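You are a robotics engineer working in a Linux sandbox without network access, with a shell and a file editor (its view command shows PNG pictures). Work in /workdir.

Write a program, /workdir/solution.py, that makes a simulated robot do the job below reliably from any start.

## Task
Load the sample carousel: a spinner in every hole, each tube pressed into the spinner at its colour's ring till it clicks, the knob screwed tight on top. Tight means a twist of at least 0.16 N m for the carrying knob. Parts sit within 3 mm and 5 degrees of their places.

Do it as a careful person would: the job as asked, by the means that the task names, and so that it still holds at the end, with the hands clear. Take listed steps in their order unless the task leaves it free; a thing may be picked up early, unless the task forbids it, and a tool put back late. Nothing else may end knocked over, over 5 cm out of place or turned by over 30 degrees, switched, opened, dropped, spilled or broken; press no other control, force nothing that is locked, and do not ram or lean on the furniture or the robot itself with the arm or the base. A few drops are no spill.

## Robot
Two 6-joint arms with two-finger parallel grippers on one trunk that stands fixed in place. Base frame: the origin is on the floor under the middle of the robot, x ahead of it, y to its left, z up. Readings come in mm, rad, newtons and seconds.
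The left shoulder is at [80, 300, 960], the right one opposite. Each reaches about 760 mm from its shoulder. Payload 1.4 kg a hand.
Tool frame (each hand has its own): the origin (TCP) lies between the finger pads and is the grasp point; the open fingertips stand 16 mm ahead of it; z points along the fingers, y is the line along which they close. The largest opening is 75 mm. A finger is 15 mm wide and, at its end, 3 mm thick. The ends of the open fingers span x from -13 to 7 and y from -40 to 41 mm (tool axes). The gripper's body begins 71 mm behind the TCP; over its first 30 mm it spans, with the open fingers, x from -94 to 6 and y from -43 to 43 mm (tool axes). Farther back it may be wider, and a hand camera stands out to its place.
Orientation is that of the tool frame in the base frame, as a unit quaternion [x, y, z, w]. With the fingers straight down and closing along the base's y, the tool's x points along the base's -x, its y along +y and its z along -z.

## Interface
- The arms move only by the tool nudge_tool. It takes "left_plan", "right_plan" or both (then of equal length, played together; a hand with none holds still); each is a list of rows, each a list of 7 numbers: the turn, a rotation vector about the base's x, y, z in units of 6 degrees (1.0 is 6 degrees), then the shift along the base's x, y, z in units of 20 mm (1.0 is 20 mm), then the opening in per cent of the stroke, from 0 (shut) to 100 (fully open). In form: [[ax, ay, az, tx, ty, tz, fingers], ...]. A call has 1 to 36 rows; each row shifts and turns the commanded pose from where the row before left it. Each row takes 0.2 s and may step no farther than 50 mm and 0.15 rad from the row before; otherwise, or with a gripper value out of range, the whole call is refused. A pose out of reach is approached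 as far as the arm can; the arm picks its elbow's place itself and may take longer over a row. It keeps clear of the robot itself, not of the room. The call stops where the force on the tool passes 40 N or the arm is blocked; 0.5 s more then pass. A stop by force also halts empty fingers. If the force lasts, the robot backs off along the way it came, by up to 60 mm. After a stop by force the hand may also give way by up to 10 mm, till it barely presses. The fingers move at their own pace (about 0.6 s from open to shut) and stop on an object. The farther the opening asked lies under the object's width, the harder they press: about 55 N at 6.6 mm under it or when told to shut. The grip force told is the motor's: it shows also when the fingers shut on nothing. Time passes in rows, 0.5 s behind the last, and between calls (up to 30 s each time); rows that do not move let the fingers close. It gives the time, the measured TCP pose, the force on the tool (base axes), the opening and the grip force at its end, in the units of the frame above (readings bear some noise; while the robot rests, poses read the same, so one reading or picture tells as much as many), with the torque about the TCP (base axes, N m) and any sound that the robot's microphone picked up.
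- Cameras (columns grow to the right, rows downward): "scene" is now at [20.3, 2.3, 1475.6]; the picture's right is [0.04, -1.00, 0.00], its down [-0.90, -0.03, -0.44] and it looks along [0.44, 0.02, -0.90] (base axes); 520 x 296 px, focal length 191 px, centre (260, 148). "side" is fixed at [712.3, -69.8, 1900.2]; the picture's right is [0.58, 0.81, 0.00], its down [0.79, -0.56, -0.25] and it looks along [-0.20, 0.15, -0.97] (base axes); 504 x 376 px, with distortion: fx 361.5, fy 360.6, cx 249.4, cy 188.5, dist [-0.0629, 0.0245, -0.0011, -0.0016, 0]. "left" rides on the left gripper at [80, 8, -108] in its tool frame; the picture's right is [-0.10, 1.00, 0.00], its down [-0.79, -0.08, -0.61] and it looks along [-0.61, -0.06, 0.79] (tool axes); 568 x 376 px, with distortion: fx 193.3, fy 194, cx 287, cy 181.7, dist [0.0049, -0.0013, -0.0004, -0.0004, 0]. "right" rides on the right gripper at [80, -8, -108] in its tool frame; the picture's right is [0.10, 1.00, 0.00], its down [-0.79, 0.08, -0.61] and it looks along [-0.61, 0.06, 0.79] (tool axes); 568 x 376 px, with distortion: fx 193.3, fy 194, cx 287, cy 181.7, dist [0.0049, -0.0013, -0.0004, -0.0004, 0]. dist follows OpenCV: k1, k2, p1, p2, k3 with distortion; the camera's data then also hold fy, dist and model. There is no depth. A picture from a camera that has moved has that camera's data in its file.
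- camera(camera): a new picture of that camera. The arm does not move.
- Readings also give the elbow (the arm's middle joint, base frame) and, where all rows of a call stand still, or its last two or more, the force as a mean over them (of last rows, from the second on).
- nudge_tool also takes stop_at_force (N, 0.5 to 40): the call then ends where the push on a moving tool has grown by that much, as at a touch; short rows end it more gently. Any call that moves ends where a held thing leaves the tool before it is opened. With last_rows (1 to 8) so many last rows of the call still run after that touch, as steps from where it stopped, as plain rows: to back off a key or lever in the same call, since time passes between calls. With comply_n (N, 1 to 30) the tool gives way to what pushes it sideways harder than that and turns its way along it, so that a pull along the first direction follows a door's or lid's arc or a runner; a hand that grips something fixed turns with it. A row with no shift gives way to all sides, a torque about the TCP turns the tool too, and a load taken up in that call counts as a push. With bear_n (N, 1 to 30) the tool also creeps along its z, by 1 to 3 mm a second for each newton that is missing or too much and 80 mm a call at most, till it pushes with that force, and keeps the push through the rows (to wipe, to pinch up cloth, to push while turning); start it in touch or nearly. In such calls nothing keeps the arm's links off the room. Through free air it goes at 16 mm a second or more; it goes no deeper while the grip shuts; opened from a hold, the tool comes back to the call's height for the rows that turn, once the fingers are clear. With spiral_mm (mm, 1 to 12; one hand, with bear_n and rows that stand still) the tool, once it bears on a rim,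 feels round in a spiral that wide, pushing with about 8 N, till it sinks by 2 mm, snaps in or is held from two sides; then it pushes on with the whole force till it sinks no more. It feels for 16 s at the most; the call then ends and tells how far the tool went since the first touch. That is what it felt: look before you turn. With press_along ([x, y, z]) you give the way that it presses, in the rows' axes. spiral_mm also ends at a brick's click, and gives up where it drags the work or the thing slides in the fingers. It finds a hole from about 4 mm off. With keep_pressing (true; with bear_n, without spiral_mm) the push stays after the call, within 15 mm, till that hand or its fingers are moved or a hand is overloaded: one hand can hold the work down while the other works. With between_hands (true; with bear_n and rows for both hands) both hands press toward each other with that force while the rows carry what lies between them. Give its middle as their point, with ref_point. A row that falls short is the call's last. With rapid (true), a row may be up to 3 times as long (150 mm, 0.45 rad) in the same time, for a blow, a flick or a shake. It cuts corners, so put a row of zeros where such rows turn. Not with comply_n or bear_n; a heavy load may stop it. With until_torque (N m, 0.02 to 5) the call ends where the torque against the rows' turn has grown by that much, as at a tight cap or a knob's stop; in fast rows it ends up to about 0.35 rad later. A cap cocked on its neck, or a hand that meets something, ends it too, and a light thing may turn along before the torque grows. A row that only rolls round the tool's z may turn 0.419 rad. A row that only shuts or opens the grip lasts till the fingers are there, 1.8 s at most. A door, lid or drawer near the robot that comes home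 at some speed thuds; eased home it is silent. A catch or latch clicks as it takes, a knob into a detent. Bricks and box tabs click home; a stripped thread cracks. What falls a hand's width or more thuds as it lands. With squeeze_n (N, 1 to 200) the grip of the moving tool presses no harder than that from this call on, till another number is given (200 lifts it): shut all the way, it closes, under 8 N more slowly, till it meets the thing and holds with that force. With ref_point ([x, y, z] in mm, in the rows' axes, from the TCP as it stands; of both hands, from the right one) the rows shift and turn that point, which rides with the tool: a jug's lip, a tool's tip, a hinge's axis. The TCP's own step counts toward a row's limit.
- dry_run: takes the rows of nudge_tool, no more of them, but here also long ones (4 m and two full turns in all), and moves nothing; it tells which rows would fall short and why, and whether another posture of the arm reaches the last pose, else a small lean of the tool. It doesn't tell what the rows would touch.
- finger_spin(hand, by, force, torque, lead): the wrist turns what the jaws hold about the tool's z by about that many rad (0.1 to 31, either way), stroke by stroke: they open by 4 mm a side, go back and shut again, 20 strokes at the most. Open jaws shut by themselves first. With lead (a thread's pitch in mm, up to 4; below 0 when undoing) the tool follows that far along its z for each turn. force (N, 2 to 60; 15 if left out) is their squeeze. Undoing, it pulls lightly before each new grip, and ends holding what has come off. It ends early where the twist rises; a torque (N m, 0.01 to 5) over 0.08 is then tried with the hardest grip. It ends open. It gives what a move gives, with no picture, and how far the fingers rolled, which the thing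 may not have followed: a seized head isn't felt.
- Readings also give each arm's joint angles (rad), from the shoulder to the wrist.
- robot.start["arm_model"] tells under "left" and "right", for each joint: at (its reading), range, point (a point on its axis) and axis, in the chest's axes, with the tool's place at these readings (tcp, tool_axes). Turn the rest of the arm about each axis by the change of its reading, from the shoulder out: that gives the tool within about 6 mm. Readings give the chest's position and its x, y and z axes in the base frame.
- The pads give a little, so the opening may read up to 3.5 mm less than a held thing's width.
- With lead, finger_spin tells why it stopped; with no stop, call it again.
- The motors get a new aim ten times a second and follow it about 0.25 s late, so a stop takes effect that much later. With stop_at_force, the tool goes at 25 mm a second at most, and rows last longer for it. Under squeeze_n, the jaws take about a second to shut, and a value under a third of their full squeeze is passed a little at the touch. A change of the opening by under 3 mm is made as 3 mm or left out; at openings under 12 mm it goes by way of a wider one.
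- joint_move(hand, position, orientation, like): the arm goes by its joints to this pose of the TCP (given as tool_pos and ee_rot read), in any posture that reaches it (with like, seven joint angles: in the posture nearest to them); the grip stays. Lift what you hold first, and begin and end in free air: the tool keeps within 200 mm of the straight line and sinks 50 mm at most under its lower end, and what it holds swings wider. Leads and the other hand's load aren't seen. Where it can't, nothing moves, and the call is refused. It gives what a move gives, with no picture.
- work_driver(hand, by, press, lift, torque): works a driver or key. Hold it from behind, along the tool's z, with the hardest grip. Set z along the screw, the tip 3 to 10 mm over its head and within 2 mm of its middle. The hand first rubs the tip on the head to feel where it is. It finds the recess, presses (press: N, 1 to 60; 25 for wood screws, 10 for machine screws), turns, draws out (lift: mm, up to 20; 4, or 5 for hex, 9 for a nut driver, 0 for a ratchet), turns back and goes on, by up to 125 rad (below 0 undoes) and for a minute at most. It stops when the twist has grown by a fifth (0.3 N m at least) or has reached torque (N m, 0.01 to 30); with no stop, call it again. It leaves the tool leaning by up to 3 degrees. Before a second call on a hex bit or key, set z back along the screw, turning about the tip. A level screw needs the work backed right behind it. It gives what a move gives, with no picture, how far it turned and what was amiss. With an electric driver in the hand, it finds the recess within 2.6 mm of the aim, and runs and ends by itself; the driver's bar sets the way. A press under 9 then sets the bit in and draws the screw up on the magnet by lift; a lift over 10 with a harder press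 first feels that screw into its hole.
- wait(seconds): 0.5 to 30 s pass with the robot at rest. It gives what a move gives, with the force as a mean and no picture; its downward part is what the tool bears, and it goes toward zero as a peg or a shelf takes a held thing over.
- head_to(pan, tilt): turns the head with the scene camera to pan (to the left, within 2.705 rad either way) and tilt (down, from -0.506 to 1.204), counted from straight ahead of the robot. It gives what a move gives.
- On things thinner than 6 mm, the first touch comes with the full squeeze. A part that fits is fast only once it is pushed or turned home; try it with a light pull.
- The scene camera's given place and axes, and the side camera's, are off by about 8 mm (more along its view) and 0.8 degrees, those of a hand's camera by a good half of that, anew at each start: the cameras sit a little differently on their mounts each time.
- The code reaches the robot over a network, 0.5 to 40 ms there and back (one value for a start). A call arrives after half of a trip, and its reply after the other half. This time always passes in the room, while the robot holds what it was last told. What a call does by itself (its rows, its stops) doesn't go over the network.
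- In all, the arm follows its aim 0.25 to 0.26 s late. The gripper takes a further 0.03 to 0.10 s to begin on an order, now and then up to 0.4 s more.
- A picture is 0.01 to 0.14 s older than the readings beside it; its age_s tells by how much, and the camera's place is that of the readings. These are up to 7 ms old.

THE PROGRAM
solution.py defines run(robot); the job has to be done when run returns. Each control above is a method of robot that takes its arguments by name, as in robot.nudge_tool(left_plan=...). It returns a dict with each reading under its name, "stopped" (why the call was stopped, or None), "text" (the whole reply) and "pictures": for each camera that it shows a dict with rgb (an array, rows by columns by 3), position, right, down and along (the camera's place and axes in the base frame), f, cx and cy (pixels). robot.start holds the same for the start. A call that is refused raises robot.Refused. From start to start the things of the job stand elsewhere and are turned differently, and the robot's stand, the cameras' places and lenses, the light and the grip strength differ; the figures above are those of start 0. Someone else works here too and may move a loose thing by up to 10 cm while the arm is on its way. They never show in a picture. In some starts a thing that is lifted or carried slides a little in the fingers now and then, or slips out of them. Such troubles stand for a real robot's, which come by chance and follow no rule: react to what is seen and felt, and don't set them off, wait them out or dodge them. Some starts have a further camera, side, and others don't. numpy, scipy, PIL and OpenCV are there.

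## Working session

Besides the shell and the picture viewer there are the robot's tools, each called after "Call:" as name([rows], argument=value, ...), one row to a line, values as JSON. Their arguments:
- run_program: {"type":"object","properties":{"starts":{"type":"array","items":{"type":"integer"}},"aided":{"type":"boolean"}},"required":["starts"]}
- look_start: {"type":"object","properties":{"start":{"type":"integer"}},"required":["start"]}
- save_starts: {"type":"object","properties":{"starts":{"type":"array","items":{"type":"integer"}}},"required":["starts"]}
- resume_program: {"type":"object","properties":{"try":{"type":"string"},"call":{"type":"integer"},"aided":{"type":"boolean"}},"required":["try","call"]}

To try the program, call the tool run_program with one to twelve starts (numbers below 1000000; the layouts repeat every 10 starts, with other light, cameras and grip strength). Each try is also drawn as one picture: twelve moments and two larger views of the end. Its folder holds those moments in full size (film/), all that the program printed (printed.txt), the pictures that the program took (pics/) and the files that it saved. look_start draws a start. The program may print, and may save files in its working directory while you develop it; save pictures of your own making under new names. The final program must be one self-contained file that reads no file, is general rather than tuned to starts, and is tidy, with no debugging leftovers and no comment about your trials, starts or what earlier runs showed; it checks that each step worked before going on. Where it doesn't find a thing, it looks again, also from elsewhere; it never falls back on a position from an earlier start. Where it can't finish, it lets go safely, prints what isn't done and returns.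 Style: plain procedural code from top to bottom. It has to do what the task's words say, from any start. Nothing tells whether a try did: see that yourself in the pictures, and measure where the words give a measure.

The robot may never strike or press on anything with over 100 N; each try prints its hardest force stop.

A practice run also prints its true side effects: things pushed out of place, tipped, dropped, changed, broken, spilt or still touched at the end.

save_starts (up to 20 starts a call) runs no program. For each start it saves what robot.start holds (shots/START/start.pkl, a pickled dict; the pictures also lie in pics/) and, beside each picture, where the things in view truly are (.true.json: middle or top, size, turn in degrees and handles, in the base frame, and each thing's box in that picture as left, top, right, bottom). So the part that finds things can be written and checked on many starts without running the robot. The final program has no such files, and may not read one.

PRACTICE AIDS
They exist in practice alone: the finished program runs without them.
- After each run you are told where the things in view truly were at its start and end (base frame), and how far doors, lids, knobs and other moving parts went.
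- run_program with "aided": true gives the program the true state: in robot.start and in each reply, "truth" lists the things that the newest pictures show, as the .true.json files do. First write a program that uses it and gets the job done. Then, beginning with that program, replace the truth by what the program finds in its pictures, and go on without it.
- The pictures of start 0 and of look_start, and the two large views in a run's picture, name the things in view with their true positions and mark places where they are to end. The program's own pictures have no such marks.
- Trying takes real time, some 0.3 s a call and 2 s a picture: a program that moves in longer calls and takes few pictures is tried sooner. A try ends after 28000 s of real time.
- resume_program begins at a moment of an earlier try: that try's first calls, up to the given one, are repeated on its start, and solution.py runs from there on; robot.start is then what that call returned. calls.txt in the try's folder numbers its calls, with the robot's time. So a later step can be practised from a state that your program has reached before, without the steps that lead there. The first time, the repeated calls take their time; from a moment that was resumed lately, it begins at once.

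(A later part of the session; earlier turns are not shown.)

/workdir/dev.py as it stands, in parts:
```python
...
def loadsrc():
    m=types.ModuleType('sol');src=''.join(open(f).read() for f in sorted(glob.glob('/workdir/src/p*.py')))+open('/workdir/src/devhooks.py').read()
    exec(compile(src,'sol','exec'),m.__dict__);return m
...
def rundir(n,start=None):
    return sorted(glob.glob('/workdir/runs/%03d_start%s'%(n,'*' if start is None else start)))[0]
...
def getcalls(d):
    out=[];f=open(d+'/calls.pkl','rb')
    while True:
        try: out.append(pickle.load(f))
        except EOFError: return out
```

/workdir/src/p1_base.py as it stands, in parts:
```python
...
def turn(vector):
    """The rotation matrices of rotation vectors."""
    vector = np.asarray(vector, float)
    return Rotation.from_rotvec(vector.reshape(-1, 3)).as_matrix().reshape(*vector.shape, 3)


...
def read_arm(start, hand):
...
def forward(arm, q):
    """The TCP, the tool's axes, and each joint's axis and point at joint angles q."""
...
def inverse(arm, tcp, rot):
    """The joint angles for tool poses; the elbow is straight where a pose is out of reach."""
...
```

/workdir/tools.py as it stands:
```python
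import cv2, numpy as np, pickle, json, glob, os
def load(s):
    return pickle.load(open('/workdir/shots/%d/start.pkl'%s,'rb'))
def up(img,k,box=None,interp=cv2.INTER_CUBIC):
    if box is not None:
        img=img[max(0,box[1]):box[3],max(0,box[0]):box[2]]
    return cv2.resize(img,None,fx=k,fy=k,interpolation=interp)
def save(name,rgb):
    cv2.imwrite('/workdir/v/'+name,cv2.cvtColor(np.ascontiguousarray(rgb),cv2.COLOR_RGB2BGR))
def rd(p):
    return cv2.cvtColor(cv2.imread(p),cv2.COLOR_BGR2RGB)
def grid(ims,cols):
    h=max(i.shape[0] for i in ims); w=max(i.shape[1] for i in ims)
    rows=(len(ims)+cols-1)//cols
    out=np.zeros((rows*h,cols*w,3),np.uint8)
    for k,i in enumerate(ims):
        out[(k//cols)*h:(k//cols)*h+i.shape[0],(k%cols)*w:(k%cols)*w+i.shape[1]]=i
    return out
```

```bash
cd /workdir; cut -c1-230 runs/007_start9/log.txt; grep -E "recog|carousel \[|rack \[|knob \[" runs/007_start0/log.txt | cut -c1-200
```

```text
[1 2s] follow left n 9 move [  0.   -22.92   0.     0.     0.     0.  ] miss [ 0.   -0.46 -0.06  0.06  0.11  0.  ] mm [-0.88  0.33  3.56]
[2 5s] follow right n 9 move [  0.   -22.92   0.     0.     0.     0.  ] miss [ 0.11 -0.92 -0.17 -0.17  0.    0.  ] mm [0.44 0.68 6.29]
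[4 10s] follow left n 22 move [ -0.11 -68.53  71.96 -15.76  -1.1    0.97] miss [-0.17 -0.92  0.29 -0.69 -0.22 -0.17] mm [0.8  0.09 2.4 ]
[5 13s] follow right n 12 move [  0.4  -42.8   29.56   1.38  -1.1    0.92] miss [-0.29 -0.92  0.4  -0.29 -0.1   0.  ] mm [-0.97 -0.67  0.92]
[7 14s] look left left:0.99/168
[8 15s] look right right:0.97/171
[8 17s] carousel [  0.25 447.61 399.55   1.1    0.23 -92.39 799.55   1.57]
[8 18s] spinner rack [  0.42 215.61 611.55   2.25   0.28 251.61 639.55   0.68]
[8 19s] tube rack [  0.51 471.61 171.55   2.04   0.36 475.61 247.55   0.63]
[8 19s] knob [  0.83 259.61 287.55   0.     0.42 667.61 127.55   0.  ]
[9 24s] follow left n 14 move [-51.39   0.92  -0.29   0.69   0.1    0.17] miss [ 0.34  1.03  0.23 -0.46  0.41 -0.11] mm [ 1.47  2.02 -3.68]
[10 28s] follow right n 14 move [-51.28   0.8   -0.4    0.29   0.1    0.11] miss [0.57 0.8  0.23 0.11 1.1  0.52] mm [-0.66 -0.54 -4.01]
[12 30s] look left left:0.98/168
[13 31s] look right right:1.00/171
[13 33s] carousel [  0.79 363.61 443.55   3.51   0.22 443.61 323.55   0.84]
[13 34s] spinner rack [   0.43  215.61  611.55    2.15    0.37 -152.39  839.55    2.41]
[13 35s] tube rack [  0.49 471.61 171.55   2.04   0.35 475.61 247.55   0.63]
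[13 35s] knob [  0.83 259.61 287.55   0.     0.53 395.61 435.55   0.  ]
[14 41s] follow left n 25 move [91.33 -1.03 -0.23  0.46 -0.41  0.11] miss [ 0.17 -0.69  0.    0.23 -0.5   0.52] mm [-2.92 -0.73  1.65]
[15 45s] follow right n 25 move [91.21 -0.69 -0.11 -0.11 -1.1  -0.52] miss [ 0.4  -0.52  0.11 -0.74 -0.79 -0.4 ] mm [-0.72  3.79  2.34]
[17 47s] look left left:0.99/168
[18 48s] look right right:0.99/171
[18 50s] carousel [   0.27 -132.39  627.55    1.41    0.21  339.61  483.55    3.3 ]
[18 51s] spinner rack [  0.17 599.61 559.55   2.98   0.17 635.61 503.55   1.2 ]
[18 52s] tube rack [  0.33 531.61 143.55   0.52   0.32 751.61  83.55   0.89]
[18 52s] knob [  0.53 259.61 287.55   0.     0.41 319.61 859.55   0.  ]
[19 59s] follow left n 22 move [-72.7   30.57 -12.98  -1.9  -12.59 -30.44] miss [-0.18 -0.08  0.26 -0.56  0.5   0.14] mm [-0.12  2.58 -0.64]
[20 61s] recognise left carousel [  0.87 363.61 435.55   3.46] share 0.95 of 421
[21 65s] follow left n 11 move [ 16.03  19.62 -23.09  19.07  26.67  94.93] miss [-0.33  0.2  -0.4   0.01 -0.37 -0.56] mm [0.89 1.23 0.75]
[22 67s] recognise left carousel [  0.78 363.8  431.17   3.51] share 0.89 of 422
[23 72s] follow left n 16 move [ 16.9  -49.73  36.27 -16.84 -13.71 -64.57] miss [-0.29 -0.17  0.    0.23  0.18 -0.11] mm [-1.1   1.59  0.09]
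[23 72s] SETBACK no place for the right camera
[23 72s] SETBACK no place for the right camera
[24 74s] follow right n 11 move [-40.51   0.4    0.06   0.74   0.79   0.4 ] miss [0.11 0.23 0.   0.11 0.13 0.11] mm [-0.15  0.11 -0.91]
[25 78s] follow left n 21 move [-63.43  45.29 -11.73 -11.49  -4.18 -17.08] miss [ 0.11 -0.08  0.33 -0.08  0.17  0.12] mm [-0.43 -1.32 -1.1 ]
[26 80s] recognise left spinner rack [  0.83 199.61 643.55   2.15] share 0.62 of 654
[27 83s] follow left n 8 move [-10.53  13.29 -17.21  16.49 -11.05 -70.43] miss [ 0.21 -0.22 -0.1  -0.34 -0.07  0.18] mm [2.   1.41 1.78]
[28 85s] recognise left spinner rack [  0.85 200.89 640.02   2.15] share 0.59 of 655
[29 91s] follow left n 26 move [ 73.91 -58.1   28.71  -4.81  15.    87.32] miss [-0.29 -0.17  0.    0.11 -0.27 -0.11] mm [-0.65  0.26  0.31]
[30 94s] follow left n 12 move [  9.86  40.85   1.22 -37.98 -14.44 -23.81] miss [-0.06  0.23  0.21  0.11 -0.    0.03] mm [-1.71  0.61 -2.73]
[31 95s] recognise left tube rack [  0.58 459.61 167.55   1.99] share 0.83 of 133
[32 101s] follow left n 15 move [ 21.29  26.45 -41.43  41.25  39.07  99.33] miss [ 0.2   0.02  0.81  5.56  0.12 -0.83] mm [-24.48  13.68  -3.56]
[33 103s] recognise left tube rack [  0.81 440.78 143.27   2.36] share 0.10 of 129
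[34 110s] follow left n 21 move [-31.   -67.38  39.19  -9.05 -24.48 -74.6 ] miss [ 0.11 -0.17  0.29 -0.34  0.53  0.29] mm [ 0.45  0.92 -0.54]
[35 111s] follow left n 6 move [  3.58  10.97  22.22 -11.59  -2.79 -10.53] miss [-1.29 -2.77 -7.27  3.56  0.56  2.96] mm [21.95  2.02 41.23]
[36 113s] recognise left knob [  0.84 259.61 283.55   0.  ] share 0.89 of 37
[37 117s] follow left n 9 move [14.22 19.81 -3.7   4.89 16.55 93.64] miss [  3.6    4.48 -11.54   9.43   5.97   6.74] mm [24.19 -3.48 34.57]
[38 119s] recognise left knob [  0.83 262.76 282.18   0.  ] share 0.95 of 39
[39 123s] follow left n 12 move [-20.23 -32.31   0.    -5.96 -20.81 -93.11] miss [ 0.52  0.69  3.5  -0.46  1.21  2.52] mm [ -6.1   -0.1  -21.99]
[8 17s] carousel [  0.76 611.63  19.98   2.72   0.22 439.63 443.98   1.41]
[8 18s] spinner rack [  0.83 527.63 271.98   1.83   0.55 531.63 255.98   1.83]
[8 20s] tube rack [   0.55  471.63 -228.02    1.83    0.45  467.63 -212.02    1.83]
[8 20s] knob [  0.83 435.63  91.98   0.     0.59 639.63  -8.02   0.  ]
[13 34s] carousel [   0.76  611.63   19.98    2.72    0.21  483.63 -208.02    2.83]
[13 35s] spinner rack [  0.83 527.63 271.98   1.83   0.55 531.63 255.98   1.83]
[13 35s] tube rack [   0.55  471.63 -228.02    1.83    0.44  459.63 -188.02    1.83]
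[13 36s] knob [  0.84 435.63  91.98   0.     0.59 639.63  -8.02   0.  ]
[18 53s] carousel [  0.76 611.63  19.98   2.72   0.21 699.63 175.98   5.65]
[18 54s] spinner rack [  0.71 531.63 271.98   1.83   0.51 539.63 231.98   1.83]
[18 55s] tube rack [   0.39  487.63 -176.02    2.83    0.39  475.63 -224.02    1.94]
[18 55s] knob [  0.84 435.63  91.98   0.     0.59 639.63  -8.02   0.  ]
[20 66s] recognise left carousel [  0.85 591.63  15.98   2.72] share 0.98 of 420
[22 71s] recognise left carousel [  0.78 587.34  23.2    2.78] share 0.90 of 316
[25 84s] recognise right carousel [  0.79 594.63  26.32   2.72] share 0.91 of 431
[27 89s] recognise right carousel [  0.85 583.6   21.38   2.72] share 0.94 of 425
[30 100s] recognise left spinner rack [  0.85 503.63 267.98   1.83] share 0.70 of 686
[32 105s] recognise left spinner rack [  0.85 501.8  268.67   1.83] share 0.80 of 696
[35 115s] recognise right tube rack [   0.73  443.63 -220.02    1.88] share 0.82 of 136
[37 122s] recognise right tube rack [   0.68  446.64 -214.27    1.88] share 0.78 of 128
[40 133s] recognise left knob [  0.87 419.63  87.98   0.  ] share 1.00 of 48
[42 138s] recognise left knob [  0.86 413.82  89.65   0.  ] share 1.00 of 41
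```

View /workdir/runs/007_start9/film.png

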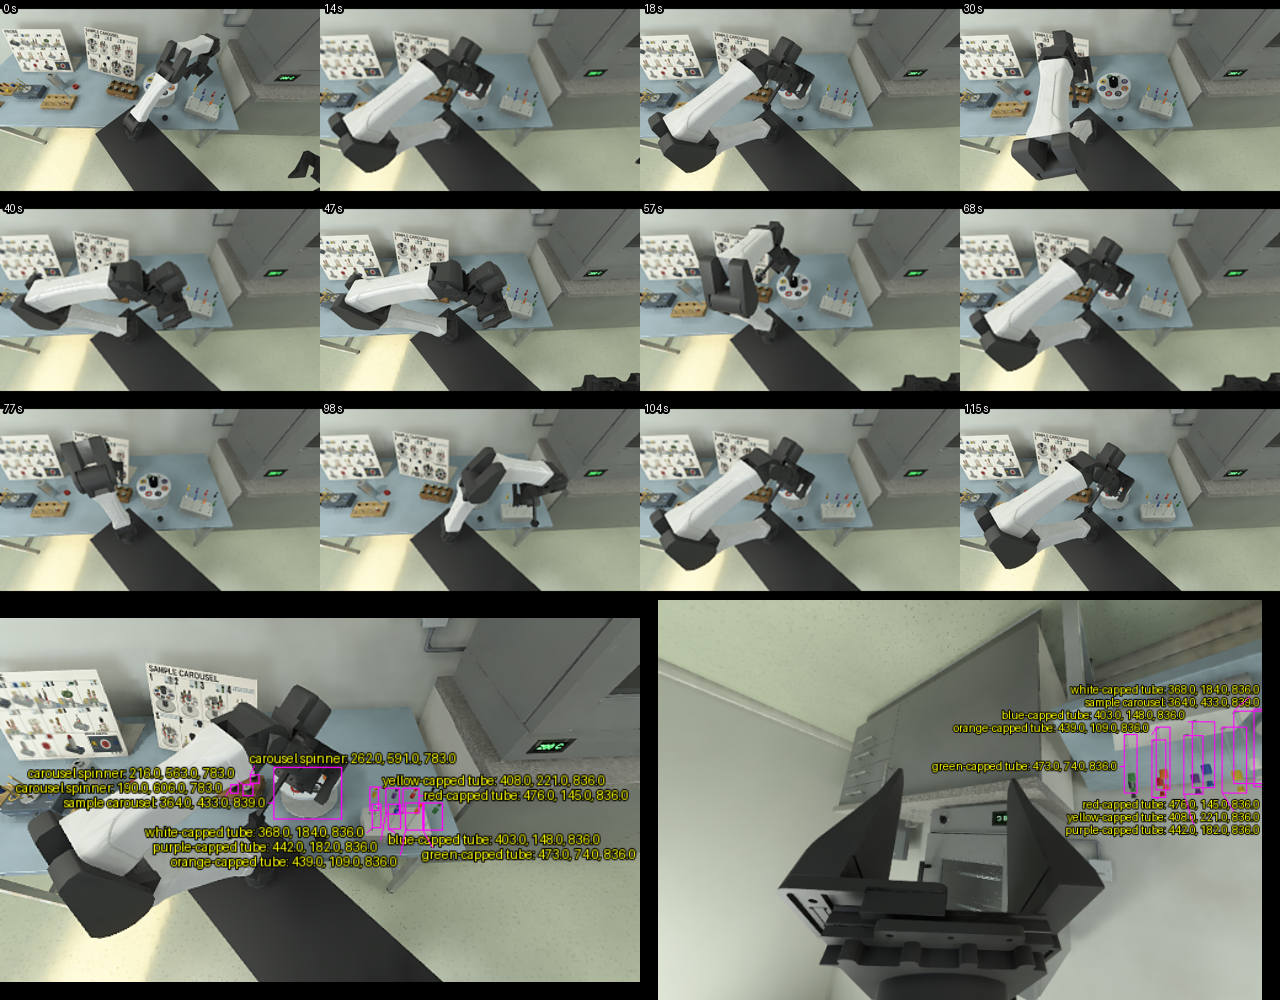

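```bash
cd /workdir; cat > t3.py <<'E'
from dev import *
from scipy.spatial.transform import Rotation as Rot
M=loadsrc();d=rundir(7,9);C=getcalls(d);st=load(9);a=M.read_arm(st,'left')
p=np.array(st['left_tool_pos']);R=Rot.from_quat(st['left_ee_rot']).as_matrix()
for n,name,kw,o in C:
    if 'left_plan' in kw:
        for r in kw['left_plan']:
            p=p+20*np.array(r[3:6]);R=M.turn(np.radians(6)*np.array(r[:3]))@R
        q=np.array(o['left_joint angles'])[M.JOINTS];qc=M.inverse(a,p,R)
        t,rot,ax,pt=M.forward(a,q)
        if n>28: print(n,'q',np.degrees(q),'cmd-q',np.degrees(qc-q),'tcp',t,'cmd',p,'cam',t+rot@[88,8,-119],'cmdcam',p+R@[88,8,-119],o['left_ft_force'])
print(C[34][3]['text'])
E
python t3.py
```

```text
29 q [ -0.29 -40.28 123.19  60.28  89.73  -0.11] cmd-q [ 0.5   0.18  0.19 -0.39  0.61  0.29] tcp [ 253.71  300.16 1032.46] cmd [ 255.07  300.03 1031.54] cam [ 111.95  308.2  1074.99] cmdcam [ 113.28  307.58 1074.04] [-0.3, 0.0, 0.7]
30 q [  9.51   0.8  124.62  22.4   75.29 -23.89] cmd-q [ 0.31  0.17  0.04 -0.5  -0.03 -0.29] tcp [402.45 217.15 906.88] cmd [403.75 215.04 906.52] cam [295.13 307.9  953.95] cmdcam [297.02 306.81 952.96] [0.5, -0.8, 0.1]
32 q [ 31.    27.27  84.    69.21 114.48  74.6 ] cmd-q [ 0.06  0.54 -1.31 -5.14  0.21  1.04] tcp [398.93 131.59 918.89] cmd [423.39 116.9  921.09] cam [308.67  40.48 993.18] cmdcam [327.55  28.3  991.32] [-5.4, 4.4, -1.1]
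34 q [  0.11 -40.28 123.47  59.82  90.53   0.29] cmd-q [-0.1   0.21 -0.37 -0.25 -0.53 -0.33] tcp [ 254.81  300.83 1031.61] cmd [ 256.94  299.86 1033.69] cam [ 112.87  307.57 1073.76] cmdcam [ 114.76  307.98 1074.79] [-0.7, -0.6, 0.2]
35 q [  2.41 -32.09 138.43  51.8   88.29  -7.28] cmd-q [ 1.5   3.25  7.08 -4.03 -0.78 -3.12] tcp [240.48 292.93 932.97] cmd [220.99 289.62 891.63] cam [ 117.4   320.74 1010.72] cmdcam [109.6  326.18 982.32] [0.1, 0.8, 1.4]
37 q [ 20.23  -7.79 123.19  66.12 110.81  93.11] cmd-q [-3.13 -3.43 11.   -9.64 -5.97 -6.62] tcp [279.25 238.32 925.68] cmd [257.33 239.34 889.98] cam [ 235.07  121.57 1005.6 ] cmdcam [209.9  133.71 982.51] [0.3, 0.0, 0.5]
39 q [  0.52 -39.42 126.68  59.7   91.21   2.52] cmd-q [-0.54 -0.54  7.66 -0.61 -1.86 -3.26] tcp [ 248.26  299.8  1010.16] cmd [227.21 298.68 968.83] cam [ 109.38  302.65 1061.87] cmdcam [  95.47  309.09 1035.96] [0.5, -1.8, 1.8]
clock: 105.7
left_tool_pos: [240.7, 293.0, 932.9]
left_ee_rot: [0.086, 0.978, -0.007, 0.19]
left_ft_force: [0.1, 0.8, 1.4]
left_wrist_torque: [0.04, 0.03, 0.06]
left_opening: 75.0
left_grip_force: 0.1
left_joint angles: [0.042, -0.56, 0.0, 2.416, 0.904, 1.541, -0.127]
left_elbow: [-60.0, 304.9, 1184.0]
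left hand out of reach, approached as far as the arm can: row 6 (row 6: the arm would meet the robot's body; short by 23.0 mm and 0.07 rad)
right_tool_pos: [254.1, -300.2, 1031.1]
right_ee_rot: [0.002, 0.95, 0.0, 0.312]
right_ft_force: [0.0, -0.3, 0.5]
right_wrist_torque: [-0.04, -0.01, 0.01]
right_opening: 75.0
right_grip_force: 0.1
right_joint angles: [0.0, -0.696, 0.0, 2.15, 1.052, 1.573, 0.002]
right_elbow: [-89.1, -300.1, 1162.0]
left joints allow a turn about the tool's z of: [1.92, 0.0]
chest position: [-0.1, -0.1, 960.1]
chest axes: [[1.0, 0.0, 0.0], [0.0, 1.0, 0.0], [0.0, 0.0, 1.0]]
head pan, tilt: [0.754, 0.981]
```

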